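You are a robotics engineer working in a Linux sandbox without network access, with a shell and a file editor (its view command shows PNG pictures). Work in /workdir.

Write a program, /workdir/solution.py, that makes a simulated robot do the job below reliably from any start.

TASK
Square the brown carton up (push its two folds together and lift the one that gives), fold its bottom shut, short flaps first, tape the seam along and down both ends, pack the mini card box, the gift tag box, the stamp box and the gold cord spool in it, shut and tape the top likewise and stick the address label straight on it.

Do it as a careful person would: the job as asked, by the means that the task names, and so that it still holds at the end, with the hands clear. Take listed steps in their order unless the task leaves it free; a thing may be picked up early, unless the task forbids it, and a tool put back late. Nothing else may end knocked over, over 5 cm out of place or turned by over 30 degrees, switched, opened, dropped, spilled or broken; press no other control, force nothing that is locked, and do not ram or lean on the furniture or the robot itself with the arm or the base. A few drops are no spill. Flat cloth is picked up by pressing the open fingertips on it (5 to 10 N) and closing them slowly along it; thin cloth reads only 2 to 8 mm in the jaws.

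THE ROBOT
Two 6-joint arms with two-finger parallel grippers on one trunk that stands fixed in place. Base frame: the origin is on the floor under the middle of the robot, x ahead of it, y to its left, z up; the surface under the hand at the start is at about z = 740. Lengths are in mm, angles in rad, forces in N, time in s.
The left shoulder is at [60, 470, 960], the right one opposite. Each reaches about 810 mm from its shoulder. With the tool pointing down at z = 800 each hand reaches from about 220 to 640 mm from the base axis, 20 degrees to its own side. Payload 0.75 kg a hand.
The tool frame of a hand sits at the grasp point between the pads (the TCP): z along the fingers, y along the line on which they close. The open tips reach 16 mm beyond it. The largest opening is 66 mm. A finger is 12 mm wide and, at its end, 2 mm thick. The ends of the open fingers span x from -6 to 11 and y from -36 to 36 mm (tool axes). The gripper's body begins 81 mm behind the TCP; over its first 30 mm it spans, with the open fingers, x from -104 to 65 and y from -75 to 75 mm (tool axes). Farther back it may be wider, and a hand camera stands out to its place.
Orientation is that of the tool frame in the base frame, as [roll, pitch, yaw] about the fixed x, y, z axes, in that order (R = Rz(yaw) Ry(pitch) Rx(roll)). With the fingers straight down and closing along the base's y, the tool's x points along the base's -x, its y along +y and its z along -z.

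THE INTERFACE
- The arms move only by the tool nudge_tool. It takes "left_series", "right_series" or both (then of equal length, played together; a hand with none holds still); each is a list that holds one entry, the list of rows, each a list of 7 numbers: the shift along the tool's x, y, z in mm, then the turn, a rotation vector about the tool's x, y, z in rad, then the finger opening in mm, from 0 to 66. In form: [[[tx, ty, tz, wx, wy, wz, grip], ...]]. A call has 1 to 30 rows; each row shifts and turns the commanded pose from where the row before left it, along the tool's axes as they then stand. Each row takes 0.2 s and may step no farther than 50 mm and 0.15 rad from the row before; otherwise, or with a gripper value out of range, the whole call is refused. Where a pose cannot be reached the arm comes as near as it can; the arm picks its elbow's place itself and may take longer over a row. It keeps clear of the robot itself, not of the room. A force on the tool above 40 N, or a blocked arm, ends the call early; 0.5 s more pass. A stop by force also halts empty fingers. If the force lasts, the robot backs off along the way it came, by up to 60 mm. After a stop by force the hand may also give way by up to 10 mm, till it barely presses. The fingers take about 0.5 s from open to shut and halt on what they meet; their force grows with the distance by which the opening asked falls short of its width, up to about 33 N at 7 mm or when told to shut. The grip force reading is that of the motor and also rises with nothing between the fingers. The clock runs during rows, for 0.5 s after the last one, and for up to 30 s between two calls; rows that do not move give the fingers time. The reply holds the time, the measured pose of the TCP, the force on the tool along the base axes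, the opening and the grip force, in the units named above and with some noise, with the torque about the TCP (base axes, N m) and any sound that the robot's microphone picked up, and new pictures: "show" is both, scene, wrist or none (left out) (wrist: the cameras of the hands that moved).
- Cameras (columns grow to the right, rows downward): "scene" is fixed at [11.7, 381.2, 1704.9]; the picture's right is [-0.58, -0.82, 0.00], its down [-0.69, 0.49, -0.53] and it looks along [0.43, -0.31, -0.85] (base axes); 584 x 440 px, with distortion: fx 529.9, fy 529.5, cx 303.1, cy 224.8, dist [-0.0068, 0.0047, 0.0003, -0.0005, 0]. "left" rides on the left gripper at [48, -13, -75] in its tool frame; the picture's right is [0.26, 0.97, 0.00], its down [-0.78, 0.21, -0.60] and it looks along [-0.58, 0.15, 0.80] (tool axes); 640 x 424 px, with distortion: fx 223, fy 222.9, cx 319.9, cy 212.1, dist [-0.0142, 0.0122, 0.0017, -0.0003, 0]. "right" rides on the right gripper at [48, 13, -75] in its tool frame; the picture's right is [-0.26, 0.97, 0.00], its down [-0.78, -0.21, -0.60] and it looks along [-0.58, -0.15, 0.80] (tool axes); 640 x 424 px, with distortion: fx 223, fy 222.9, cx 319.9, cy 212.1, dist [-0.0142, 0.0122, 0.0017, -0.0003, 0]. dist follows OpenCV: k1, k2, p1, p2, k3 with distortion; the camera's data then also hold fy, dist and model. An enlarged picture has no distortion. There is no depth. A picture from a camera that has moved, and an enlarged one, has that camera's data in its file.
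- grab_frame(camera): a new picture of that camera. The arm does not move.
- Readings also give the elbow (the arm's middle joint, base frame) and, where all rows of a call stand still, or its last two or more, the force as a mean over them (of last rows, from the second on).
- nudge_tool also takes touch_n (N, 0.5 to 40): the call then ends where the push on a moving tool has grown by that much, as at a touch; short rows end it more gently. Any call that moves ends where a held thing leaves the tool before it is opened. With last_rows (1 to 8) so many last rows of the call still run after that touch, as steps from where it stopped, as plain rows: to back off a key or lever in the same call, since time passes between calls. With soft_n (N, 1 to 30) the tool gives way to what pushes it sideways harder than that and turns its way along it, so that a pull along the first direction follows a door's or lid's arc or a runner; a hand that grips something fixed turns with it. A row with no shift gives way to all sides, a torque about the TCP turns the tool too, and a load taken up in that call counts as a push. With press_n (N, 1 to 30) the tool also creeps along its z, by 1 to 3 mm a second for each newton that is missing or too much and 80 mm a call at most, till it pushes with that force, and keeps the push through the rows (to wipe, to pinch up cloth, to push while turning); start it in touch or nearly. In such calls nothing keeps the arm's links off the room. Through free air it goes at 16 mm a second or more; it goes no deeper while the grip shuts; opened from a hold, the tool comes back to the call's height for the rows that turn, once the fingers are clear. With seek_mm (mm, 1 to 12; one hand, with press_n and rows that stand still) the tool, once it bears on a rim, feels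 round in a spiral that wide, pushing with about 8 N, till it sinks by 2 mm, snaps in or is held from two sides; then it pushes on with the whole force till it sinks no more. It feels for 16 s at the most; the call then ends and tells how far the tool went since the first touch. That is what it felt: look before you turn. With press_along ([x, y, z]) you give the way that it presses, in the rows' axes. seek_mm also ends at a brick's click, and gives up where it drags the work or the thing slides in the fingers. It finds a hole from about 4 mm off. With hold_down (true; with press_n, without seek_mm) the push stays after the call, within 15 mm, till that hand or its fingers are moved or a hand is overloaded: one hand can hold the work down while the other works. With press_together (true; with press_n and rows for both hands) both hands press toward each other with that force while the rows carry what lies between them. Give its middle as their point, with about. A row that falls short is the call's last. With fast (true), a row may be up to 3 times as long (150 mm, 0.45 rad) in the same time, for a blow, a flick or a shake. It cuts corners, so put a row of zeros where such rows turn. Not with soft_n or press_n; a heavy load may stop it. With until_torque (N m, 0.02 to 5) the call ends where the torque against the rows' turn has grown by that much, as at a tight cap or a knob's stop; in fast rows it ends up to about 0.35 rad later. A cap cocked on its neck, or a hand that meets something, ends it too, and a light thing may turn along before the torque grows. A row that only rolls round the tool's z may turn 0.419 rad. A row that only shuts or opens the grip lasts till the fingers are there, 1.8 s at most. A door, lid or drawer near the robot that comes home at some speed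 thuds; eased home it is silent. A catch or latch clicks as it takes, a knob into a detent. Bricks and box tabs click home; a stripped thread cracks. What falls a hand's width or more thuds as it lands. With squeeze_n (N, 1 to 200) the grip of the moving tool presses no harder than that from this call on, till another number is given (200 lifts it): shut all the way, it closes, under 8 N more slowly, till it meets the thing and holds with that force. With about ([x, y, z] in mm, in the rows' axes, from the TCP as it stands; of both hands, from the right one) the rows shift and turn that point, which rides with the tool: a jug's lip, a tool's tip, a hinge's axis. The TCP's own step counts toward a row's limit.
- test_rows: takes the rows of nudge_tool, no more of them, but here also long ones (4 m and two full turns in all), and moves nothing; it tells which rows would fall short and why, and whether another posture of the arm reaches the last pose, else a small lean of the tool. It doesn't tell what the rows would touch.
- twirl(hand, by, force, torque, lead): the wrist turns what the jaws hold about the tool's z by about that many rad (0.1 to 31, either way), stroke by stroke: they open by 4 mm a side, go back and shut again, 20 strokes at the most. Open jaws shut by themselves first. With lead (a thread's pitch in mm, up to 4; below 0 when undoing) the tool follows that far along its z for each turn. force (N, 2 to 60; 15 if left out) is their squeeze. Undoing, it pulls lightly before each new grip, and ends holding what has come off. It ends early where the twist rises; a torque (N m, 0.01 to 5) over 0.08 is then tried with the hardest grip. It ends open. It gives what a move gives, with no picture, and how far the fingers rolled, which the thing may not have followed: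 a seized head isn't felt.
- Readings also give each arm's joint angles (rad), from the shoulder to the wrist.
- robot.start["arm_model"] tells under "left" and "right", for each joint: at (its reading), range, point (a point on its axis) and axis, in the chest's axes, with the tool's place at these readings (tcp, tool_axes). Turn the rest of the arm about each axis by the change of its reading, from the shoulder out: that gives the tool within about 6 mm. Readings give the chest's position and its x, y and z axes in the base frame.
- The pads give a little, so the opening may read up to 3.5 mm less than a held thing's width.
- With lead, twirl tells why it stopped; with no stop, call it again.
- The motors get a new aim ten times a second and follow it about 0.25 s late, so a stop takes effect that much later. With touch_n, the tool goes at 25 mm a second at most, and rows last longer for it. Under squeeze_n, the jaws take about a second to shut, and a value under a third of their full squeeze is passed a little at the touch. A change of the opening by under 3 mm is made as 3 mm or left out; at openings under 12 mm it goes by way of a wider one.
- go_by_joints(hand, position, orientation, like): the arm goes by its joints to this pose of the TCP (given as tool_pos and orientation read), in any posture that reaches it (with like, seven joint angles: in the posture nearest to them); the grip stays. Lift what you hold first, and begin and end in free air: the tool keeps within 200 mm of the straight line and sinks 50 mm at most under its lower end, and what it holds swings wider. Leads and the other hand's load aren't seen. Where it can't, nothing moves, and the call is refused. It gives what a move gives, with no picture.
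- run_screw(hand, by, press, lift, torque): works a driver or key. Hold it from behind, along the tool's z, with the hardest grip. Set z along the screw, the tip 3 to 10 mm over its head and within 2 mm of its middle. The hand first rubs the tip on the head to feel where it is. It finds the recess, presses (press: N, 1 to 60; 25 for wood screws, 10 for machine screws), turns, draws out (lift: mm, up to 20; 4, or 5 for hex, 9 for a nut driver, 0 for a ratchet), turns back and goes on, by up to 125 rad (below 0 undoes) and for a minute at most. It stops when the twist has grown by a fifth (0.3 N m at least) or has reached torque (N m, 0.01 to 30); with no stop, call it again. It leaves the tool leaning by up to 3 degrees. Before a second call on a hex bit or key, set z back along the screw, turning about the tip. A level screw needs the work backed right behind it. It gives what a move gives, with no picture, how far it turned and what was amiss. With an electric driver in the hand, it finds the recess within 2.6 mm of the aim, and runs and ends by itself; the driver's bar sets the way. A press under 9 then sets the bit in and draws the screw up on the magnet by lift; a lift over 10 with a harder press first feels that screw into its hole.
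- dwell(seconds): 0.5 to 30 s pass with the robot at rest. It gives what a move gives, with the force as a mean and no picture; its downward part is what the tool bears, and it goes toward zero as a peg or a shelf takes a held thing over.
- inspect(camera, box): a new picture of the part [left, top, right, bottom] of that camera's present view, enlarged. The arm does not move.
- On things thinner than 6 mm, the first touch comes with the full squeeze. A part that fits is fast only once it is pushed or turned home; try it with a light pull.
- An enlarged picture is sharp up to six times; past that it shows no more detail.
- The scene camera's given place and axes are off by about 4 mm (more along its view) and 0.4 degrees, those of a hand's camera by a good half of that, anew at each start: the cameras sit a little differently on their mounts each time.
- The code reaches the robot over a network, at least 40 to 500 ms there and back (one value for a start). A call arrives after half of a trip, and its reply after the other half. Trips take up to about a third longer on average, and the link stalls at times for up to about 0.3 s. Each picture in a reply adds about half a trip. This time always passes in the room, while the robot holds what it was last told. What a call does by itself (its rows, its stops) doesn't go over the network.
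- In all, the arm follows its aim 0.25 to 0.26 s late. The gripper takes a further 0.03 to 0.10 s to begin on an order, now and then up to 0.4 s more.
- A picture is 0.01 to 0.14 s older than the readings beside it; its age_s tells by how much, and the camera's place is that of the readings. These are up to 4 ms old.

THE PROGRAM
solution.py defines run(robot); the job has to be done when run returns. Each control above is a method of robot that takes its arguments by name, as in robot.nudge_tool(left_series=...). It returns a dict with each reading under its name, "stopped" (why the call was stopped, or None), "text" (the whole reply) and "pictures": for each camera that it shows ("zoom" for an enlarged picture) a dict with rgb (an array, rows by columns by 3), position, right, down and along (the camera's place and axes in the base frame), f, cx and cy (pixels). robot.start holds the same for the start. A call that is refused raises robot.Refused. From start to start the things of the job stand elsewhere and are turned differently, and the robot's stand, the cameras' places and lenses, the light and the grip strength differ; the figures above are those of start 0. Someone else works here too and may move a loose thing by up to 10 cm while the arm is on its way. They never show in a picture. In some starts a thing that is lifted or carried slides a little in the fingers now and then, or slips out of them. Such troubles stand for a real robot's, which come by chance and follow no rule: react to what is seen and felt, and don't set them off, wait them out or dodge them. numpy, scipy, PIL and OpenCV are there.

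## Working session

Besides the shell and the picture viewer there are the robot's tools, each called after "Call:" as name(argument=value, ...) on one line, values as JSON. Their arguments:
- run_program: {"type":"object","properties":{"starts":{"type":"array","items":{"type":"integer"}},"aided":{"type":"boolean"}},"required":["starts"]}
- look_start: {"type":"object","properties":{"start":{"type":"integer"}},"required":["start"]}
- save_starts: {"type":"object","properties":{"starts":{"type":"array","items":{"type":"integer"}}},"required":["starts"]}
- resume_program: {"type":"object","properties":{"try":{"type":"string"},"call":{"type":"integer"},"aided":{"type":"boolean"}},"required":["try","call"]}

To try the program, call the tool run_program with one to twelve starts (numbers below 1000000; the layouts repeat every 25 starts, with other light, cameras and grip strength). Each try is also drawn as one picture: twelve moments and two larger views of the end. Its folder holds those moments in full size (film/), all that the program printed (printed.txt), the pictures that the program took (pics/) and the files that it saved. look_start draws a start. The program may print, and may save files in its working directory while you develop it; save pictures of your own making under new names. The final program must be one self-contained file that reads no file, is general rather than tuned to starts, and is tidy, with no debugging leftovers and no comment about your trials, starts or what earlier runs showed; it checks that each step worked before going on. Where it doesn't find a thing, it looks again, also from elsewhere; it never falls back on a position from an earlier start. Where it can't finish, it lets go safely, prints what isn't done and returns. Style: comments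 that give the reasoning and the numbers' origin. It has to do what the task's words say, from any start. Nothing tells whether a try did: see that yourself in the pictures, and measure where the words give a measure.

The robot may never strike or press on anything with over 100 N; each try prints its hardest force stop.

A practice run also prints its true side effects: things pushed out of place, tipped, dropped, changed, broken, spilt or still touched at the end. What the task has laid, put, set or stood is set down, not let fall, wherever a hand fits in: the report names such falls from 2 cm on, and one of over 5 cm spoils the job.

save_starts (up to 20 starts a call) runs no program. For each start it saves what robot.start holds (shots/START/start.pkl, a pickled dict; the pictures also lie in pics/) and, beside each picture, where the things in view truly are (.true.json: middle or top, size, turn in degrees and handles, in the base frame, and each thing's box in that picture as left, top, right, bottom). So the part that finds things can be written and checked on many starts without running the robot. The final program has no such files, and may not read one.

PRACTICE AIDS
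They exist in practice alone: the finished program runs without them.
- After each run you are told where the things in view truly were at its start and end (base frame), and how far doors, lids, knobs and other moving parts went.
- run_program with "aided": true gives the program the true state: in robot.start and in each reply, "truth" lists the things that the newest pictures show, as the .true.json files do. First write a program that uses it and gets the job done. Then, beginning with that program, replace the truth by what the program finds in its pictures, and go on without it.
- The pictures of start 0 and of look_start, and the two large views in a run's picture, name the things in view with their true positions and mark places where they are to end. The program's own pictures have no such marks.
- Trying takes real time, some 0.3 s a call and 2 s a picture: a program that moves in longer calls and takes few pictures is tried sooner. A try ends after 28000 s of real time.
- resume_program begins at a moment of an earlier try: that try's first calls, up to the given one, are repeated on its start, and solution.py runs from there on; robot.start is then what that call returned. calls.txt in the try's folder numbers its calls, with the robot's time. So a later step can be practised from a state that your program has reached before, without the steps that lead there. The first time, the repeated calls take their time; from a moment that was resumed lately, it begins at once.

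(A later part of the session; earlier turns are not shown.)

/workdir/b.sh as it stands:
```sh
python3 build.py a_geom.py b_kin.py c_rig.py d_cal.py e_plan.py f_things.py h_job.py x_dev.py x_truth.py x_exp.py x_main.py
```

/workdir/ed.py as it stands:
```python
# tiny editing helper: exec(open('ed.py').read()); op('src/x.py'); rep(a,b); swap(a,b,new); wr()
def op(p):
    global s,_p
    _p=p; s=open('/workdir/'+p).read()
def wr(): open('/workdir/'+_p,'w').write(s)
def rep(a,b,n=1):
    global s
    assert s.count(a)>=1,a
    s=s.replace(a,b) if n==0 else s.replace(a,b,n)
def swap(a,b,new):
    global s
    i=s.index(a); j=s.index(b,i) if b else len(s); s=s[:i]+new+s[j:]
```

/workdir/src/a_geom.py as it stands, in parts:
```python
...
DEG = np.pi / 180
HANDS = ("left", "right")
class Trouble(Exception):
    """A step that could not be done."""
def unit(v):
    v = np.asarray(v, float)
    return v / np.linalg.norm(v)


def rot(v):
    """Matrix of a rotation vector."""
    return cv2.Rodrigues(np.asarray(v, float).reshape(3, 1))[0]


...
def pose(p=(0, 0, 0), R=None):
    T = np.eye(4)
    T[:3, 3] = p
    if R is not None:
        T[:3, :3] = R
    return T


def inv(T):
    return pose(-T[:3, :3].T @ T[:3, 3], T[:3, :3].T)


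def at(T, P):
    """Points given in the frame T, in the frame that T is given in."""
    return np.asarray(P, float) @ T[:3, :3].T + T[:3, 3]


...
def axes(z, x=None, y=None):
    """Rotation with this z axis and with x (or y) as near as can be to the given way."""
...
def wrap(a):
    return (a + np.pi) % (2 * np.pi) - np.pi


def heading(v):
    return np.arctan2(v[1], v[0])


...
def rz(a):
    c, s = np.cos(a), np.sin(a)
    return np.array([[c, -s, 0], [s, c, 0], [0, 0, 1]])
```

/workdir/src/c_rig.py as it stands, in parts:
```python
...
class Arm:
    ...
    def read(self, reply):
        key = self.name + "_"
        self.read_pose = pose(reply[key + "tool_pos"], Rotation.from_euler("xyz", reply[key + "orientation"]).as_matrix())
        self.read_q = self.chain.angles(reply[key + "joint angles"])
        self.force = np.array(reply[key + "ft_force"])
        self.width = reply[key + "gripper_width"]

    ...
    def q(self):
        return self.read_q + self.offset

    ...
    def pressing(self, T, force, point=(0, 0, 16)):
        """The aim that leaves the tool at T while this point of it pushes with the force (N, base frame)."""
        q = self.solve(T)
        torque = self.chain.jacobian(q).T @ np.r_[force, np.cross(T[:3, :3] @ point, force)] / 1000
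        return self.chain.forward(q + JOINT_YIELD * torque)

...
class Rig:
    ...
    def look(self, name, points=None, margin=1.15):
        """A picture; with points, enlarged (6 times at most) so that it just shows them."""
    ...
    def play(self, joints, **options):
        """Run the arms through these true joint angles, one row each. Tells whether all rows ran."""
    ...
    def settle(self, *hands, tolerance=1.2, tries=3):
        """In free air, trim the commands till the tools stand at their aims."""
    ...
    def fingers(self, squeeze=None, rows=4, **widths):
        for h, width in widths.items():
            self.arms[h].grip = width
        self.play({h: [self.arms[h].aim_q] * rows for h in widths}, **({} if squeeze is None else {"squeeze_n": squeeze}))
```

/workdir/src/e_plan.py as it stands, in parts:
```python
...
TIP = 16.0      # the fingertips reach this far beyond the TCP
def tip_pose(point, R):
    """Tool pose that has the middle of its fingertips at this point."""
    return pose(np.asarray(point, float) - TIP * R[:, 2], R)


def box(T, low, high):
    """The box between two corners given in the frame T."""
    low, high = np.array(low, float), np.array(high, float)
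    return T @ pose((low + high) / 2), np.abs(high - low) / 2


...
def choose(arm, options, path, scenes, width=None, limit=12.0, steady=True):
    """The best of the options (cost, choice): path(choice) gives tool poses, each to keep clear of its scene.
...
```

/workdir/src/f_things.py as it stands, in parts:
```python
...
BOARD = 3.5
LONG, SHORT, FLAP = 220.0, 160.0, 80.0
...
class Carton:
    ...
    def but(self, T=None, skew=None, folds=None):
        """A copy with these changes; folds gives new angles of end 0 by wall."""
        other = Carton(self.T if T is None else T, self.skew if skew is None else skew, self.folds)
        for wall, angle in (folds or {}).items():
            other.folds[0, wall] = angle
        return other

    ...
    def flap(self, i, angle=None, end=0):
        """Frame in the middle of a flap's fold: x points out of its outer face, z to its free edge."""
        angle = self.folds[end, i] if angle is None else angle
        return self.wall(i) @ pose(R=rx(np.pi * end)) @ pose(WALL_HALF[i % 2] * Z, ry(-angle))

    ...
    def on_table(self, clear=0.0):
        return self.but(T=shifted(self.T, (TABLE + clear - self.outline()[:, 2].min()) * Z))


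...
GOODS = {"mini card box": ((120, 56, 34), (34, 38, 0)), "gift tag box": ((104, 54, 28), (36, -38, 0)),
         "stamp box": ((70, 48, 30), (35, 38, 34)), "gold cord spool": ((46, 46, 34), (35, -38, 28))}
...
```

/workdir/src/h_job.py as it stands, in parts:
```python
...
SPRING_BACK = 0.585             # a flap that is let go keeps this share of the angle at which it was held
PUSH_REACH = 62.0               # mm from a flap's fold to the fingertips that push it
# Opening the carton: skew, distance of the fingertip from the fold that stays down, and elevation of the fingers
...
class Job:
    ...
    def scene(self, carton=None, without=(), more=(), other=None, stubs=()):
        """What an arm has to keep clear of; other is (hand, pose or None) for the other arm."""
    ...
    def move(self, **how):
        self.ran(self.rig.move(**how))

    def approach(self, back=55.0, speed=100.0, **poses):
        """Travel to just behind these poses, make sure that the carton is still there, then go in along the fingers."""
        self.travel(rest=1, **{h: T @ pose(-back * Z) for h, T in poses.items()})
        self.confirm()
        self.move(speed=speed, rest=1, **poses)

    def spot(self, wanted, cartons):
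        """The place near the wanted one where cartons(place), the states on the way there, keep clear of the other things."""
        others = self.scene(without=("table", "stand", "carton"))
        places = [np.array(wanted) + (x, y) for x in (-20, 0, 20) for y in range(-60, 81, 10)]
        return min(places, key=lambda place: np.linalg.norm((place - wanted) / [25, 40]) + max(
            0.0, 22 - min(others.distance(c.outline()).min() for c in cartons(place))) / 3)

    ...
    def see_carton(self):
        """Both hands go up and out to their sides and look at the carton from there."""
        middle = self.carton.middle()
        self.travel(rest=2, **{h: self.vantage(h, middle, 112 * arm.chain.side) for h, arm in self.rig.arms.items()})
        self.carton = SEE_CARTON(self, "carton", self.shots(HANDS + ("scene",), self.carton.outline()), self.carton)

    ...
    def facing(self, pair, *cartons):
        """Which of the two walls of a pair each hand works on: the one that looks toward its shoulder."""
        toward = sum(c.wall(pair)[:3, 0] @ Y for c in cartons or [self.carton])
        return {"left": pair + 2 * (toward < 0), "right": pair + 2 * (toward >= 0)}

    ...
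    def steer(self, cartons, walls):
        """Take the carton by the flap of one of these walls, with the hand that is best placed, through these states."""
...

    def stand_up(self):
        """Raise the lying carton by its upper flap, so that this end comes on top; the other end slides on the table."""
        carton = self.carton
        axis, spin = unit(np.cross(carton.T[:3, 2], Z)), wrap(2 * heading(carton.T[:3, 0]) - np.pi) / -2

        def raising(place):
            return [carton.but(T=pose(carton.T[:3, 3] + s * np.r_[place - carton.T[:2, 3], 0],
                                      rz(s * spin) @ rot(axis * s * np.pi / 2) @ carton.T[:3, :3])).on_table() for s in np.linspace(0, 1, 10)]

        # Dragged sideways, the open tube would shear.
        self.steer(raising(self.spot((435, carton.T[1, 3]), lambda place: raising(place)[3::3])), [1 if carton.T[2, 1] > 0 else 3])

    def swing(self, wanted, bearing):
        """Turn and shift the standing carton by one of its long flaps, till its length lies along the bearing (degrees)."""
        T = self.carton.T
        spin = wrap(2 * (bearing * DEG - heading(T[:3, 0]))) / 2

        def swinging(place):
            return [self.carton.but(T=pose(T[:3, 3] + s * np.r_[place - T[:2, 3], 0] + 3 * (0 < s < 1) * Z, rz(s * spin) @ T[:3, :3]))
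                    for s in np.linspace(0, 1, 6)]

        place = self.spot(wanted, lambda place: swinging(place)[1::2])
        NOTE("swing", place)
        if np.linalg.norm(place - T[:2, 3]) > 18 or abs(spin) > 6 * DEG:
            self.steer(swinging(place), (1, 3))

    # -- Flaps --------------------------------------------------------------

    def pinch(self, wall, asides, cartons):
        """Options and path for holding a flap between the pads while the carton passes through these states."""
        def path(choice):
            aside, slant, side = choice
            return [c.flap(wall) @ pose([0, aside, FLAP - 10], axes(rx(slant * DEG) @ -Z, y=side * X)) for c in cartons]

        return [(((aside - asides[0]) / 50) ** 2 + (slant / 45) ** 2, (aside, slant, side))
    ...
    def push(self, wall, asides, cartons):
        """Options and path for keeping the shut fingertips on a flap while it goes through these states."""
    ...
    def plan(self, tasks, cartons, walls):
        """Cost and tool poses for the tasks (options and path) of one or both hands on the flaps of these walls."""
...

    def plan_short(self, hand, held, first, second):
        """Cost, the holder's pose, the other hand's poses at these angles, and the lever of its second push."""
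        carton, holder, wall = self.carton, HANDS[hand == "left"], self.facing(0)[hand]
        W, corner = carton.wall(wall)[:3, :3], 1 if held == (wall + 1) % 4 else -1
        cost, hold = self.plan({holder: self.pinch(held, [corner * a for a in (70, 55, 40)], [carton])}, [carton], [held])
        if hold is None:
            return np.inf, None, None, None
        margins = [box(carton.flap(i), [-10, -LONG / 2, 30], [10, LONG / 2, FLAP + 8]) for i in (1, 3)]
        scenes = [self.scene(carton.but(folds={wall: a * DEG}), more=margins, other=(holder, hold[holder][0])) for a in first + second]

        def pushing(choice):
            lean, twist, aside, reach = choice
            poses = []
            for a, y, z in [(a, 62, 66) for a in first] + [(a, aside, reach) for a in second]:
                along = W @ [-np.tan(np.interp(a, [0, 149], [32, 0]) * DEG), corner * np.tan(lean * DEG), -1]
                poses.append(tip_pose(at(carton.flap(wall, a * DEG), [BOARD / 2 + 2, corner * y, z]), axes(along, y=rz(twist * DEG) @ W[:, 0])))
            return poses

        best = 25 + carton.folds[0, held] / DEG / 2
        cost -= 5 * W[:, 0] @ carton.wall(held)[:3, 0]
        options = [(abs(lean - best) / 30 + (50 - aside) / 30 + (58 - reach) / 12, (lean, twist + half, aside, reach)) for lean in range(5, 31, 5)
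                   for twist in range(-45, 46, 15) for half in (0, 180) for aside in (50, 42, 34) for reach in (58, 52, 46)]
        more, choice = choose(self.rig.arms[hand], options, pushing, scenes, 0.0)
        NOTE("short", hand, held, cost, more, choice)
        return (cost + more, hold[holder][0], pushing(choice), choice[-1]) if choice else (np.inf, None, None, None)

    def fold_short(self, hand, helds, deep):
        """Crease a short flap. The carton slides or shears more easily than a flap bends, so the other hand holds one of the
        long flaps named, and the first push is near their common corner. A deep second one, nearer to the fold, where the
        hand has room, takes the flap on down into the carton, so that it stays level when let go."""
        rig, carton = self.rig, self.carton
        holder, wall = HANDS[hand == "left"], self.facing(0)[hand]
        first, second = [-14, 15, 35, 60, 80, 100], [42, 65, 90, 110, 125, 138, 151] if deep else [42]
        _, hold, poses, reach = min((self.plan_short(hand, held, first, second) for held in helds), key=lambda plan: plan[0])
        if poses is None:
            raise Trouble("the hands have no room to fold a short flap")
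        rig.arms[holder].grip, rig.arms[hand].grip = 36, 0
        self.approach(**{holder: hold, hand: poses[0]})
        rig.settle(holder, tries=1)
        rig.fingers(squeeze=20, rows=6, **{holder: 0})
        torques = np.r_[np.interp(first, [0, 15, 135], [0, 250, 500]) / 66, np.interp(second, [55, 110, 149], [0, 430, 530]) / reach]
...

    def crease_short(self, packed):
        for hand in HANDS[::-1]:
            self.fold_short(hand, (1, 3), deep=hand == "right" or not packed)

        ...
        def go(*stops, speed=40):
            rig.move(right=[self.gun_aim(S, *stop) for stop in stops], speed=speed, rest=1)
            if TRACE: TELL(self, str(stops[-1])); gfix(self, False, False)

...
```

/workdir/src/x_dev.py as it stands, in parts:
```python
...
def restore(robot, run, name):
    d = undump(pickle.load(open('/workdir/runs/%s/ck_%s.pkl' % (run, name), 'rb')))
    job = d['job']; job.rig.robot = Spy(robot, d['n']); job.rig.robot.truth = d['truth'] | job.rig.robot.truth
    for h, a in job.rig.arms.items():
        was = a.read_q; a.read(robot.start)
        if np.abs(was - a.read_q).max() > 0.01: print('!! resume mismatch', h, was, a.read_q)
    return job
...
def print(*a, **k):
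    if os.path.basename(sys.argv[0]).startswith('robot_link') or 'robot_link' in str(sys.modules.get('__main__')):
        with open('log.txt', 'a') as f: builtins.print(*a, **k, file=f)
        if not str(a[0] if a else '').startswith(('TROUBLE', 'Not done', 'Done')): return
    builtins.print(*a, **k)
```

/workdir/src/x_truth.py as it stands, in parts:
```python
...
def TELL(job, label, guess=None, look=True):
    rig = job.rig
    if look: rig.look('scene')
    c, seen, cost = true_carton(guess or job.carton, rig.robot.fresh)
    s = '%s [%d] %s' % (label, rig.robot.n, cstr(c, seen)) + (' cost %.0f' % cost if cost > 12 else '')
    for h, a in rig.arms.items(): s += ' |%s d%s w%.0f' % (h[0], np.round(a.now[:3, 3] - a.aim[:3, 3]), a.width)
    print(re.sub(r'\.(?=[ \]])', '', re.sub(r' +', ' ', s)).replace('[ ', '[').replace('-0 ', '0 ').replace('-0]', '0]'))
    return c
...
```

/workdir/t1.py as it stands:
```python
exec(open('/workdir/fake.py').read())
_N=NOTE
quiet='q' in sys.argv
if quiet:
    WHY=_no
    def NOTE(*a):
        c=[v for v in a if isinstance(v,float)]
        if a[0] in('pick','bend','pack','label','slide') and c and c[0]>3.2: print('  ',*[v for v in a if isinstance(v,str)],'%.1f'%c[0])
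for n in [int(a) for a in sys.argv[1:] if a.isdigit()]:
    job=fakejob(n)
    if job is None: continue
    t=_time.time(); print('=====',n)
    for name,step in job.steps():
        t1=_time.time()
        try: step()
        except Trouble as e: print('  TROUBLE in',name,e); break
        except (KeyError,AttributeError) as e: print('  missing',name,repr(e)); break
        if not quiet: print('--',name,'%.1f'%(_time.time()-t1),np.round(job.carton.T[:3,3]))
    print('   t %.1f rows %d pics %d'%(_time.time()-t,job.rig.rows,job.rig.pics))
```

```bash
cd /workdir; cat src/f_things.py; python3 - <<'EOF'
import cv2,numpy as np
f=[cv2.imread('runs/069_start47/film/'+n) for n in ('07_169s.png','08_203s.png')]
print(f[0].shape)
cv2.imwrite('v/a.png',np.hstack([cv2.resize(i,None,fx=0.7,fy=0.7) for i in f]))
EOF
```

```text
# ---------------------------------------------------------------------------
# The things. Their sizes were measured in enlarged pictures.
# ---------------------------------------------------------------------------
BOARD = 3.5
LONG, SHORT, FLAP = 220.0, 160.0, 80.0
WALL_HALF = (47.0, 50.5)        # half height of the short and of the long walls: the long flaps shut over the short ones


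class Carton:
    """Four walls round the z axis of the frame T: 0 and 2 are the short ones, at +x and -x, 1 and 3 the long ones.

    skew is the angle between neighbouring walls (90 degrees when square). folds[end, wall] is how far a flap is
    folded in; end 0 is at +z, and that is always the end being worked on.
    """

    def __init__(self, T, skew, folds):
        self.T, self.skew, self.folds = T, skew, np.array(folds, float)

    def but(self, T=None, skew=None, folds=None):
        """A copy with these changes; folds gives new angles of end 0 by wall."""
        other = Carton(self.T if T is None else T, self.skew if skew is None else skew, self.folds)
        for wall, angle in (folds or {}).items():
            other.folds[0, wall] = angle
        return other

    def upended(self):
        """The same carton with its ends' numbers swapped, by half a turn of the frame about x."""
        return Carton(self.T @ pose(R=rx(np.pi)), np.pi - self.skew, self.folds[::-1][:, [0, 3, 2, 1]])

    def wall(self, i):
        """Frame in the middle of a wall's board: x points outward, y along the wall."""
        R = rz((self.skew - np.pi / 2, np.pi / 2)[i % 2] + np.pi * (i // 2))
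        middle = (LONG / 2 * X, SHORT / 2 * level(self.skew))[i % 2] * (1, -1)[i // 2]
        return self.T @ pose(middle + R[:, 0] * BOARD / 2, R)

    def flap(self, i, angle=None, end=0):
        """Frame in the middle of a flap's fold: x points out of its outer face, z to its free edge."""
        angle = self.folds[end, i] if angle is None else angle
        return self.wall(i) @ pose(R=rx(np.pi * end)) @ pose(WALL_HALF[i % 2] * Z, ry(-angle))

    def boxes(self, stubs=()):
        """Walls and flaps; of the flaps of end 0 that are named in stubs, which a hand works on, only the inner half."""
        plates = []
        for i in range(4):
            half = (SHORT, LONG)[i % 2] / 2
            plates.append((self.wall(i), np.array([BOARD / 2, half, WALL_HALF[i % 2]])))
            plates += [box(self.flap(i, end=end), [-BOARD / 2, BOARD - half, 0], [BOARD / 2, half - BOARD, FLAP / (1 + (end == 0 and i in stubs))])
                       for end in (0, 1)]
        return plates

    def outline(self):
        return box_corners(self.boxes())

    def middle(self):
        """Middle of gravity."""
        plates = self.boxes()
        return np.average([T[:3, 3] for T, _ in plates], 0, [half.prod() for _, half in plates])

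    def floor(self):
        """Frame on the table under the wall that the carton lies on: x along it, y toward the top flaps."""
        return pose([*self.wall(3)[:2, 3], TABLE], rz(heading(self.T[:3, 0])))

    def on_table(self, clear=0.0):
        return self.but(T=shifted(self.T, (TABLE + clear - self.outline()[:, 2].min()) * Z))


def lying_carton(floor, skew, folds=np.zeros((2, 4))):
    """The carton on a long wall, bottom flaps toward the robot."""
    return Carton(floor @ pose(SHORT / 2 * np.array([np.cos(skew), 0, np.sin(skew)]) + BOARD * Z, rx(np.pi / 2)), skew, folds)


# The tape gun's frame: origin in the middle of its roller, x from the handle to the roller, z along the roller,
# upward as it lies on its side.
ROLLER = 11.8
GUN_HEIGHT = 30.0
GUN_ROLL = np.array([-104.5, 58.5, 0])


def gun_boxes(G):
    roll = [box(G @ pose(GUN_ROLL, rz(a * DEG)), [-54, -22, -30], [54, 22, 28]) for a in (0, 45, 90, 135)]
    return roll + [box(G, [-60, -14, -30], [13, 40, 26]), box(G, [-302, 19, -19], [-140, 43, 17])]


def gun_balls():
    """As hand_balls, in the gun's frame; the roller itself is left out, since it is meant to touch."""
    rim = [(*(GUN_ROLL + 40 * level(a))[:2], z, 15, 6) for a in np.arange(8) * np.pi / 4 for z in (-15, 14)]
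    return np.array(rim + [(x, 31, 0, 19, 8) for x in (-200, -230, -260, -285)] + [(-38, 12, z, 16, 2) for z in (-14, 10)], float)


GUN_TIP = np.array([-184.0, 31, -16])


def gun_grip(tilt):
    """The hand takes the handle just behind the roll, where the weight twists the grip least, leaning forward (degrees)."""
    return tip_pose(GUN_TIP + [0.7 * tilt, 0, 0], axes(ry(-tilt * DEG) @ -Z, y=-Y))


GUN_MIDDLE = np.array([-120.0, 50, 0])
GUN_HELD = np.array([-184.0, 31, -5])


def gun_pose(roller, elevation, way):
    """The gun upright, with its handle pointing along `way` and raised by the elevation (degrees)."""
    return pose(roller, axes(np.cross(Z, way), x=-np.cos(elevation * DEG) * way - np.sin(elevation * DEG) * Z))


# Size of each of the goods, and its place in the carton: toward the left arm, across and above the floor. They
# are piled up at one end, so that the short flap at the other end has room to be creased.
GOODS = {"mini card box": ((120, 56, 34), (34, 38, 0)), "gift tag box": ((104, 54, 28), (36, -38, 0)),
         "stamp box": ((70, 48, 30), (35, 38, 34)), "gold cord spool": ((46, 46, 34), (35, -38, 28))}
ON_GOODS = 108      # degrees at which the other short flap comes to lie on the pile


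def good_boxes(name, G):
    size = np.array(GOODS[name][0], float)
    return [box(G, -size / 2 * [1, 1, 0], size * [0.5, 0.5, 1])]


def good_balls(size):
    """As hand_balls, in the frame on the middle of a good's foot."""
    r = size[2] / 2
    return np.array([(x * (size[0] / 2 - r + 3), y * (size[1] / 2 - r + 3), r, r, 4) for x in (-1, 0, 1) for y in (-1, 1)])


LABEL = (114.0, 76.0)       # its frame lies on the middle of the edge that sticks out, with x along the label
(400, 640, 3)
```

View /workdir/v/a.png

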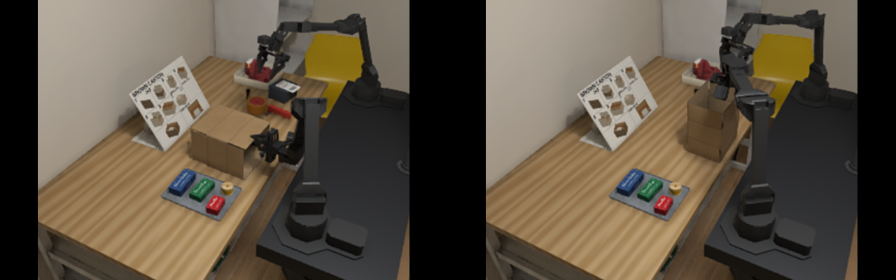

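```bash
cd /workdir; cat >> src/x_exp.py <<'EOF'

def tracer(job, when, snap, step=3):
    """split plays into pieces and call snap() after each while when() holds"""
    rig = job.rig; play = rig.play
    def spy(joints, **o):
        if not when(): return play(joints, **o)
        n = len(next(iter(joints.values())))
        for k in range(0, n, step):
            if not play({h: q[k:k + step] for h, q in joints.items()}, **o): return False
            snap()
        return True
    rig.play = spy
def sheet(ims, cols, size=(320, 240), name='a'):
    ims = [cv2.resize(i, size, interpolation=cv2.INTER_AREA)[..., ::-1] for i in ims]; ims += [ims[0] * 0] * (-len(ims) % cols)
    cv2.imwrite('/workdir/v/%s.png' % name, np.vstack([np.hstack(ims[i:i + cols]) for i in range(0, len(ims), cols)]))
EOF
cat > /tmp/e.py <<'EOF'
exec(open('/workdir/ed.py').read()); op('src/f_things.py')
rep('''    def wall(self, i):''','''    def sheared(self, skew, held):
        """The carton at another skew, with this wall where it was."""
        other = self.but(skew=skew)
        return other.but(T=self.wall(held) @ inv(other.wall(held)) @ other.T)

    def wall(self, i):''')
wr(); op('src/h_job.py')
swap('''    def plan_short(self''','''    def crease_short(self''','''    def plan_short(self, hand, held, first, second):
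        """Cost, the holder's pose, the other hand's poses at these angles, and the lever of its second push."""
        carton, holder, wall = self.carton, HANDS[hand == "left"], self.facing(0)[hand]
        W, corner = carton.wall(wall)[:3, :3], 1 if held == (wall + 1) % 4 else -1
        cost, hold = self.plan({holder: self.pinch(held, [corner * a for a in (70, 55, 40)], [carton])}, [carton], [held])
        if hold is None:
            return np.inf, None, None, None
        # The open tube gives way by 10 degrees, till the flap comes down between the long walls and squares it.
        giving = carton.skew - corner * 10 * DEG * (carton.folds[1, 1] < 1)
        skews = np.r_[np.interp(first, [0, 15, 60, 100], [carton.skew, giving, giving, np.pi / 2]), [np.pi / 2] * len(second)]
        cartons = [carton.sheared(skew, held).but(folds={wall: a * DEG}) for skew, a in zip(skews, first + second)]
        scenes = [self.scene(c, more=[box(c.flap(i), [-10, -LONG / 2, 30], [10, LONG / 2, FLAP + 8]) for i in (1, 3)],
                             other=(holder, hold[holder][0])) for c in cartons]

        def pushing(choice):
            lean, twist, aside, reach = choice
            poses = []
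            for c, (y, z) in zip(cartons, [(64, 68)] * len(first) + [(aside, reach)] * len(second)):
                along = W @ [-np.tan(np.interp(c.folds[0, wall] / DEG, [0, 149], [32, 0]) * DEG), corner * np.tan(lean * DEG), -1]
                poses.append(tip_pose(at(c.flap(wall), [BOARD / 2 + 2, corner * y, z]), axes(along, y=rz(twist * DEG) @ W[:, 0])))
            return poses

        options = [(abs(lean - 15) / 30 + (50 - aside) / 30 + (58 - reach) / 12, (lean, twist + half, aside, reach)) for lean in range(5, 31, 5)
                   for twist in range(-45, 46, 15) for half in (0, 180) for aside in (50, 42, 34) for reach in (58, 52, 46)]
        more, choice = choose(self.rig.arms[hand], options, pushing, scenes, 0.0)
        more -= 5 * W[:, 0] @ carton.wall(held)[:3, 0]      # at a narrow corner the flap would jam on the held one
        NOTE("short", hand, held, cost, more, choice)
        return (cost + more, hold[holder][0], pushing(choice), choice[-1]) if choice else (np.inf, None, None, None)

    def fold_short(self, hand, deep):
        """Crease a short flap. The carton slides or shears more easily than a flap bends, so the other hand holds a long
        flap, and the first push is slow and near their common corner. A deep second one, nearer to the fold, where the
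        hand has room, takes the flap on down into the carton, so that it stays level when let go."""
        rig, carton = self.rig, self.carton
        holder, wall = HANDS[hand == "left"], self.facing(0)[hand]
        first, second = [-14, 15, 35, 60, 80, 100], [42, 65, 90, 110, 125, 138, 151] if deep else [42]
        _, hold, poses, reach = min((self.plan_short(hand, held, first, second) for held in (1, 3)), key=lambda plan: plan[0])
        if poses is None:
            raise Trouble("the hands have no room to fold a short flap")
        rig.arms[holder].grip, rig.arms[hand].grip = 36, 0
        self.approach(**{holder: hold, hand: poses[0]})
        rig.settle(*HANDS, tries=1)
        rig.fingers(squeeze=20, rows=6, **{holder: 0})
        torques = np.r_[np.interp(first, [0, 15, 135], [0, 250, 500]) / 68, np.interp(second, [55, 110, 149], [0, 430, 530]) / reach]
        forces = [-force * carton.flap(wall, a * DEG)[:3, 0] for a, force in zip(first + second, torques)]
        pushes = [rig.arms[hand].pressing(T, force) for T, force in zip(poses, forces)]
        holds = [rig.arms[holder].pressing(hold, -force * [1, 1, 0]) for force in forces]
        self.move(speed=10, **{hand: pushes[1:4], holder: holds[1:4]})
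        TELL(self, "60")
        self.move(speed=30, rest=5, **{hand: pushes[4:6], holder: holds[4:6]})
        TELL(self, "first")
        self.move(speed=80, **{hand: [poses[4], poses[3], poses[2], poses[6]], holder: hold})
        if deep:
            self.move(speed=45, rest=25, **{hand: pushes[7:], holder: holds[7:]})
            TELL(self, "creased")
            self.move(speed=80, **{hand: [poses[-3], poses[-5], poses[-6]], holder: hold})
        self.carton = carton.but(folds={wall: SPRING_BACK * max(first + second) * DEG})
        self.move(speed=80, rest=1, **{hand: rig.arms[hand].aim @ pose(-80 * Z)})
        rig.fingers(**{holder: 36})
        self.move(speed=80, **{holder: hold @ pose(-55 * Z)})
        self.see_carton()

''')
rep('self.fold_short(hand, (1, 3), deep','self.fold_short(hand, deep')
wr()
EOF
python3 /tmp/e.py
cat > src/x_main.py <<'EOF'
TRACE = False
def run(robot):
    job = restore(robot, '069_start47', 'square'); rig = job.rig; rig.heard = ''; ims = []; last = [job.carton]
    def snap():
        ims.append(rig.look('scene', np.array([[330, 0, 740], [700, 300, 1050], [700, 0, 1050], [330, 300, 740]])).rgb); last[0] = TELL(job, 's', last[0], look=False)
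        print('     tip in flap', np.round(at(inv(last[0].flap(1)), at(rig.left.now, TIP * Z))), rig.heard)
    tracer(job, lambda: 77 < rig.robot.n and len(ims) < 16, snap, 4)
    try: job.stand_up()
    except Trouble as e: print('TROUBLE', e)
    sheet(ims, 5)
EOF
sh b.sh
```

```text
(no output)
```

Call:
resume_program(try="069_start47", call=71, aided=true)

```text
start 47: the program ran to its end; ended at 194 s after 30 calls; force stops 0; side effects: none; picture: runs/071_start47/film.png
truly, at the start (base frame, mm): brown carton middle [499.0, 164.0, 742.0], turned -103.0 degrees; mini card box middle [587.0, 410.0, 761.0], turned -89.0 degrees; brown carton inside top [456.0, 174.0, 823.0], turned -103.0 degrees; gift tag box middle [497.0, 407.0, 758.0], turned -94.0 degrees; stamp box middle [409.0, 456.0, 759.0], turned -87.0 degrees; gold cord spool middle [408.0, 361.0, 761.0], turned 89.0 degrees; address label middle [452.0, -427.0, 815.0], turned -104.0 degrees; brown carton back bottom flap middle [374.0, 29.0, 751.0], turned to 0.0 degrees (shut 90.0, open 0.0); brown carton left bottom flap middle [421.0, 213.0, 748.0], turned to 0.0 degrees (shut 90.0, open 0.0); brown carton back wall middle [463.0, 8.0, 751.0], turned to 178.0 degrees (shut 90.0, open 0.0); brown carton front bottom flap middle [410.0, 185.0, 742.0], turned to 0.0 degrees (shut 90.0, open 0.0); goods tray middle [497.0, 412.0, 745.0], turned -91.0 degrees; brown carton left wall middle [506.0, 193.0, 748.0], turned to 2.0 degrees (shut 90.0, open 0.0); brown carton back top flap middle [552.0, -12.0, 751.0], turned to 0.0 degrees (shut 90.0, open 0.0); brown carton left top flap middle [591.0, 174.0, 748.0], turned to 0.0 degrees (shut 90.0, open 0.0); red tape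 gun middle [513.0, -247.0, 769.0], turned -13.0 degrees
truly, at the end (base frame, mm): brown carton middle [467.0, 158.0, 871.0], turned -87.0 degrees; mini card box middle [587.0, 410.0, 761.0], turned -89.0 degrees; gift tag box middle [497.0, 407.0, 758.0], turned -94.0 degrees; stamp box middle [409.0, 456.0, 759.0], turned -87.0 degrees; gold cord spool middle [408.0, 361.0, 761.0], turned 89.0 degrees; address label middle [452.0, -427.0, 815.0], turned -104.0 degrees; brown carton left bottom flap middle [542.0, 267.0, 959.0], turned to 0.3 degrees (shut 90.0, open 0.0); brown carton front bottom flap middle [467.0, 158.0, 963.0], turned to 0.1 degrees (shut 90.0, open 0.0); brown carton right bottom flap middle [555.0, 45.0, 959.0], turned to 1.4 degrees (shut 90.0, open 0.0); brown carton left wall middle [542.0, 268.0, 871.0], turned to 84.6 degrees (shut 90.0, open 0.0); brown carton right wall middle [555.0, 44.0, 871.0], turned to 84.6 degrees (shut 90.0, open 0.0); brown carton back bottom flap middle [631.0, 153.0, 963.0], turned to -0.2 degrees (shut 90.0, open 0.0); brown carton left top flap middle [542.0, 268.0, 784.0], turned to -0.0 degrees (shut 90.0, open 0.0); brown carton right top flap middle [555.0, 44.0, 784.0], turned to -0.1 degrees (shut 90.0, open 0.0); brown carton front top flap middle [467.0, 158.0, 780.0], turned to 1.0 degrees (shut 90.0, open 0.0); brown carton back wall middle [630.0, 153.0, 871.0], turned to 95.4 degrees (shut 90.0, open 0.0)
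truly, parts that move: brown carton back bottom flap turns from 90 (shut) to 0 (open) degrees: 0 at the start, -8.8 to 6 on the way, -0.2 at the end; brown carton left bottom flap turns from 90 (shut) to 0 (open) degrees: 0 at the start, 0 to 0.3 on the way, 0.3 at the end; brown carton back wall turns from 90 (shut) to 0 (open) degrees: 178 at the start, 45 to 178 on the way, 95.4 at the end; brown carton front bottom flap turns from 90 (shut) to 0 (open) degrees: 0 at the start, -1.8 to 0.1 on the way, 0.1 at the end; brown carton left wall turns from 90 (shut) to 0 (open) degrees: 2 at the start, 2 to 135 on the way, 84.6 at the end; brown carton back top flap turns from 90 (shut) to 0 (open) degrees: 0 at the start, 0 to 0 on the way, -0 at the end; brown carton left top flap turns from 90 (shut) to 0 (open) degrees: 0 at the start, 0 to 0 on the way, -0 at the end; brown carton front top flap turns from 90 (shut) to 0 (open) degrees: 0 at the start, 0 to 1 on the way, 1 at the end
```

```bash
cd /workdir; cut -c1-150 runs/071*/log.txt
```

```text
   plan [1] 1.58 (left,(20,-10,1))
   plan [1] 12.00
s [80] K[496 150 852] hd -93 up[0 56 14] skew 88 F0[2,-1,0,0] F1[?,0,0,?] |l d[2 2 0] w3 |r d[0 0 3] w66
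     tip in flap [ 2. 19. 56.] 
s [82] K[482 151 880] hd -92 up[0 48 31] skew 87 F0[2,-3,0,0] F1[?,0,0,?] |l d[0 1 0] w3 |r d[0 0 3] w66
     tip in flap [ 2. 20. 56.] 
s [84] K[482 152 889] hd -91 up[0 40 41] skew 86 F0[2,-6,0,0] F1[?,0,0,?] |l d[2 1 0] w3 |r d[0 0 3] w66
     tip in flap [ 0. 19. 57.] 
s [86] K[496 152 888] hd -91 up[0 34 46] skew 86 F0[2,-9,0,0] F1[?,0,0,?] |l d[5 1 19] w5 |r d[0 0 3] w66
     tip in flap [ 0. 18. 58.] 
s [88] K[516 151 889] hd -91 up[0 28 50] skew 86 F0[2,6,0,0] F1[?,0,0,?] |l d[9 0 42] w15 |r d[0 0 3] w66
     tip in flap [-3. 18. 57.] 
s [90] K[479 151 889] hd -87 up[0 17 55] skew 85 F0[1,-1,0,0] F1[?,0,0,?] |l d[3 3 4] w36 |r d[0 0 3] w66
     tip in flap [-15.  21.  23.] 
s [92] K[488 151 888] hd -86 up[0 15 55] skew 85 F0[1,-1,0,0] F1[?,0,0,?] |l d[0 -1 1] w36 |r d[0 0 3] w66
     tip in flap [-16.  27.  79.] 
   pick look left 0.10 (112,46,0)
   pick look right 0.02 (-112,46,0)
s [94] K[549 156 871] hd -87 up[0 0 57] skew 85 F0[1,0,0,0] F1[?,?,0,1] |l d[2 0 2] w36 |r d[-1 0 1] w66
     tip in flap [-154.  122.  181.] 
s [96] K[549 156 871] hd -87 up[0 0 57] skew 85 F0[1,0,0,0] F1[0,?,0,1] |l d[1 0 3] w36 |r d[-1 0 1] w66
     tip in flap [-247.  195.  194.] 
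s [98] K[549 156 871] hd -87 up[0 0 57] skew 85 F0[1,0,0,0] F1[0,?,0,1] |l d[-1 0 1] w36 |r d[-1 0 1] w66
     tip in flap [-248.  195.  192.] 
carton [101] K[549 156 871] hd -87 up[-0 0 57] skew 85 F0[1,0,0,0] F1[0,?,0,1] off 122
```

```bash
cd /workdir
cat > /tmp/e.py <<'EOF'
exec(open('/workdir/ed.py').read()); op('src/h_job.py')
swap('''    def stand_up(self):''','''    # -- Flaps''','''    def stand_up(self):
        """Raise the lying carton by its upper flap, so that this end comes on top. Its lowest edge would wedge on the
        table as it passes under the hand, so it is lifted clear by then."""
        carton = self.carton
        axis, spin = unit(np.cross(carton.T[:3, 2], Z)), wrap(2 * heading(carton.T[:3, 0]) - np.pi) / -2

        def raising(place):
            cartons = [carton.but(T=pose(carton.T[:3, 3] + s * np.r_[place - carton.T[:2, 3], 0], rz(s * spin) @ rot(axis * s * np.pi / 2) @ carton.T[:3, :3]))
                       .on_table(np.interp(s, [0.2, 0.45], [0, CARRY])) for s in np.linspace(0, 1, 10)]
            return cartons + [cartons[-1].on_table(2)]

        self.steer(raising(self.spot((435, carton.T[1, 3]), lambda place: raising(place)[3::3])), [1 if carton.T[2, 1] > 0 else 3])

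    def swing(self, wanted, bearing):
        """Turn and shift the standing carton by one of its long flaps, till its length lies along the bearing (degrees).
        With goods in it, it is too heavy for the flap and stays on the table."""
        T = self.carton.T
        spin, lift = wrap(2 * (bearing * DEG - heading(T[:3, 0]))) / 2, CARRY if len(self.goods) == len(GOODS) else 3

        def swinging(place):
            return [self.carton.but(T=pose(T[:3, 3] + s * np.r_[place - T[:2, 3], 0] + up * Z, rz(s * spin) @ T[:3, :3]))
                    for s, up in zip([0, 0.02, 0.25, 0.5, 0.75, 1, 1], [0, lift, lift, lift, lift, lift, 2])]

        place = self.spot(wanted, lambda place: swinging(place)[2::2])
        NOTE("swing", place)
        if np.linalg.norm(place - T[:2, 3]) > 18 or abs(spin) > 6 * DEG:
            self.steer(swinging(place), (1, 3))

''')
rep('''PUSH_REACH = 62.0''','''CARRY = 15.0                    # mm by which the empty carton is lifted when it is moved; dragged, the open tube would shear
PUSH_REACH = 62.0''')
wr()
EOF
python3 /tmp/e.py; cp src/main_std.txt src/x_main.py; sh b.sh; timeout 300 python3 t1.py q 6 2>&1 | tail -30 | cut -c1-160
```

```text
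===== 6
   pick take up the tape gun right 3.4
   pick take up the tape gun right 3.3
  !! jump left [ -63.    3.  110.   33.   29. -115.] [-58.   1. 111.  15.  26. -95.]
  !! jump left [-56.  16. 102.  72.  28. -13.] [-54.  16.  98.  55.  28.   4.]
  !! jump right [ 59.  13. 107.  -9.  33. -73.] [ 55.  12. 109.   0.  31. -91.]
   pick take up the tape gun right 3.4
   pick take up the tape gun right 3.3
   t 56.3 rows 4609 pics 167
```

Call:
run_program(starts=[31,47], aided=true)

```text
start 31: the program ran to its end; ended at 1197 s after 614 calls; force stops 0; side effects: stamp box was let fall 3 cm into its place; picture: runs/072_start31/film.png
truly, at the start (base frame, mm): brown carton middle [470.0, 208.0, 742.0], turned -80.0 degrees; mini card box middle [593.0, 449.0, 761.0], turned -93.0 degrees; brown carton inside top [426.0, 200.0, 823.0], turned -80.0 degrees; gift tag box middle [503.0, 452.0, 758.0], turned -98.0 degrees; stamp box middle [420.0, 508.0, 759.0], turned -91.0 degrees; gold cord spool middle [411.0, 413.0, 761.0], turned 85.0 degrees; address label middle [459.0, -347.0, 815.0], turned -88.0 degrees; brown carton back bottom flap middle [408.0, 34.0, 751.0], turned to 0.0 degrees (shut 90.0, open 0.0); brown carton front bottom flap middle [380.0, 192.0, 742.0], turned to 0.0 degrees (shut 90.0, open 0.0); brown carton left bottom flap middle [378.0, 222.0, 748.0], turned to 0.0 degrees (shut 90.0, open 0.0); brown carton back wall middle [498.0, 51.0, 751.0], turned to 178.0 degrees (shut 90.0, open 0.0); brown carton left wall middle [464.0, 238.0, 748.0], turned to 2.0 degrees (shut 90.0, open 0.0); goods tray middle [504.0, 457.0, 745.0], turned -95.0 degrees; brown carton left top flap middle [550.0, 253.0, 748.0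], turned to 0.0 degrees (shut 90.0, open 0.0); red tape gun middle [515.0, -164.0, 769.0], turned -2.0 degrees; brown carton back top flap middle [588.0, 67.0, 751.0], turned to 0.0 degrees (shut 90.0, open 0.0)
truly, at the end (base frame, mm): brown carton middle [468.0, 89.0, 792.0], turned -35.0 degrees; stamp box middle [421.0, 502.0, 759.0], turned -87.0 degrees; address label middle [394.0, -15.0, 873.0], turned 53.0 degrees; brown carton front top flap middle [450.0, 62.0, 868.0], turned to 52.9 degrees (shut 90.0, open 0.0); brown carton left top flap middle [366.0, 62.0, 840.0], turned to 88.8 degrees (shut 90.0, open 0.0); brown carton back top flap middle [398.0, -22.0, 867.0], turned to 53.4 degrees (shut 90.0, open 0.0); brown carton left wall middle [332.0, 85.0, 792.0], turned to 87.7 degrees (shut 90.0, open 0.0); brown carton back wall middle [379.0, -48.0, 792.0], turned to 92.3 degrees (shut 90.0, open 0.0); brown carton right top flap middle [481.0, -22.0, 839.0], turned to 90.1 degrees (shut 90.0, open 0.0); label feeder middle [485.0, -346.0, 777.0], turned -88.0 degrees; brown carton right wall middle [515.0, -45.0, 792.0], turned to 87.7 degrees (shut 90.0, open 0.0); red tape gun middle [542.0, -171.0, 769.0], turned -5.0 degrees; goods tray middle [504.0, 457.0, 745.0], turned -95.0 degrees
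truly, parts that move: brown carton back bottom flap turns from 90 (shut) to 0 (open) degrees: 0 at the start, -44.2 to 90.4 on the way, 90 at the end; brown carton front bottom flap turns from 90 (shut) to 0 (open) degrees: 0 at the start, -47 to 90.3 on the way, 90 at the end; brown carton left bottom flap turns from 90 (shut) to 0 (open) degrees: 0 at the start, 0 to 151.4 on the way, 89.7 at the end; brown carton back wall turns from 90 (shut) to 0 (open) degrees: 178 at the start, 45 to 178 on the way, 92.3 at the end; brown carton left wall turns from 90 (shut) to 0 (open) degrees: 2 at the start, 2 to 135 on the way, 87.7 at the end; brown carton left top flap turns from 90 (shut) to 0 (open) degrees: 0 at the start, 0 to 111.2 on the way, 88.8 at the end; brown carton back top flap turns from 90 (shut) to 0 (open) degrees: 0 at the start, -46.3 to 90.4 on the way, 53.4 at the end; brown carton front top flap turns from 90 (shut) to 0 (open) degrees: 0 at the start, -48.8 to 90.3 on the way, 52.9 at the end

start 47: the program ran to its end; ended at 1238 s after 616 calls; force stops 0; side effects: none; picture: runs/072_start47/film.png
truly, at the start (base frame, mm): brown carton middle [499.0, 164.0, 742.0], turned -103.0 degrees; mini card box middle [587.0, 410.0, 761.0], turned -89.0 degrees; brown carton inside top [456.0, 174.0, 823.0], turned -103.0 degrees; gift tag box middle [497.0, 407.0, 758.0], turned -94.0 degrees; stamp box middle [409.0, 456.0, 759.0], turned -87.0 degrees; gold cord spool middle [408.0, 361.0, 761.0], turned 89.0 degrees; address label middle [452.0, -427.0, 815.0], turned -104.0 degrees; brown carton back bottom flap middle [374.0, 29.0, 751.0], turned to 0.0 degrees (shut 90.0, open 0.0); brown carton left bottom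 flap middle [421.0, 213.0, 748.0], turned to 0.0 degrees (shut 90.0, open 0.0); brown carton back wall middle [463.0, 8.0, 751.0], turned to 178.0 degrees (shut 90.0, open 0.0); brown carton front bottom flap middle [410.0, 185.0, 742.0], turned to 0.0 degrees (shut 90.0, open 0.0); goods tray middle [497.0, 412.0, 745.0], turned -91.0 degrees; brown carton left wall middle [506.0, 193.0, 748.0], turned to 2.0 degrees (shut 90.0, open 0.0); brown carton back top flap middle [552.0, -12.0, 751.0], turned to 0.0 degrees (shut 90.0, open 0.0); brown carton left top flap middle [591.0, 174.0, 748.0], turned to 0.0 degrees (shut 90.0, open 0.0); red tape gun middle [513.0, -247.0, 769.0], turned -13.0 degrees
truly, at the end (base frame, mm): brown carton middle [470.0, 71.0, 792.0], turned -29.0 degrees; address label middle [413.0, -40.0, 874.0], turned 60.0 degrees; brown carton front top flap middle [454.0, 42.0, 868.0], turned to 52.9 degrees (shut 90.0, open 0.0); brown carton back top flap middle [412.0, -47.0, 867.0], turned to 53.5 degrees (shut 90.0, open 0.0); brown carton left top flap middle [372.0, 33.0, 840.0], turned to 88.8 degrees (shut 90.0, open 0.0); brown carton left wall middle [335.0, 52.0, 792.0], turned to 87.6 degrees (shut 90.0, open 0.0); brown carton back wall middle [396.0, -76.0, 792.0], turned to 92.4 degrees (shut 90.0, open 0.0); brown carton right top flap middle [495.0, -38.0, 837.0], turned to 93.2 degrees (shut 90.0, open 0.0); brown carton left bottom flap middle [372.0, 33.0, 745.0], turned to 89.7 degrees (shut 90.0, open 0.0); brown carton right wall middle [531.0, -57.0, 792.0], turned to 87.6 degrees (shut 90.0, open 0.0); red tape gun middle [529.0, -261.0, 769.0], turned -15.0 degrees; brown carton front bottom flap middle [450.0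, 35.0, 742.0], turned to 90.0 degrees (shut 90.0, open 0.0); label feeder middle [477.0, -433.0, 777.0], turned -104.0 degrees; goods tray middle [497.0, 412.0, 745.0], turned -91.0 degrees
truly, parts that move: brown carton back bottom flap turns from 90 (shut) to 0 (open) degrees: 0 at the start, -48.5 to 90.4 on the way, 90 at the end; brown carton left bottom flap turns from 90 (shut) to 0 (open) degrees: 0 at the start, 0 to 151.8 on the way, 89.7 at the end; brown carton back wall turns from 90 (shut) to 0 (open) degrees: 178 at the start, 45 to 178 on the way, 92.4 at the end; brown carton front bottom flap turns from 90 (shut) to 0 (open) degrees: 0 at the start, -46.8 to 90.3 on the way, 90 at the end; brown carton left wall turns from 90 (shut) to 0 (open) degrees: 2 at the start, 2 to 135 on the way, 87.6 at the end; brown carton back top flap turns from 90 (shut) to 0 (open) degrees: 0 at the start, -46.3 to 90.5 on the way, 53.5 at the end; brown carton left top flap turns from 90 (shut) to 0 (open) degrees: 0 at the start, 0 to 110 on the way, 88.8 at the end; brown carton front top flap turns from 90 (shut) to 0 (open) degrees: 0 at the start, -48 to 90.3 on the way, 52.9 at the end
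```

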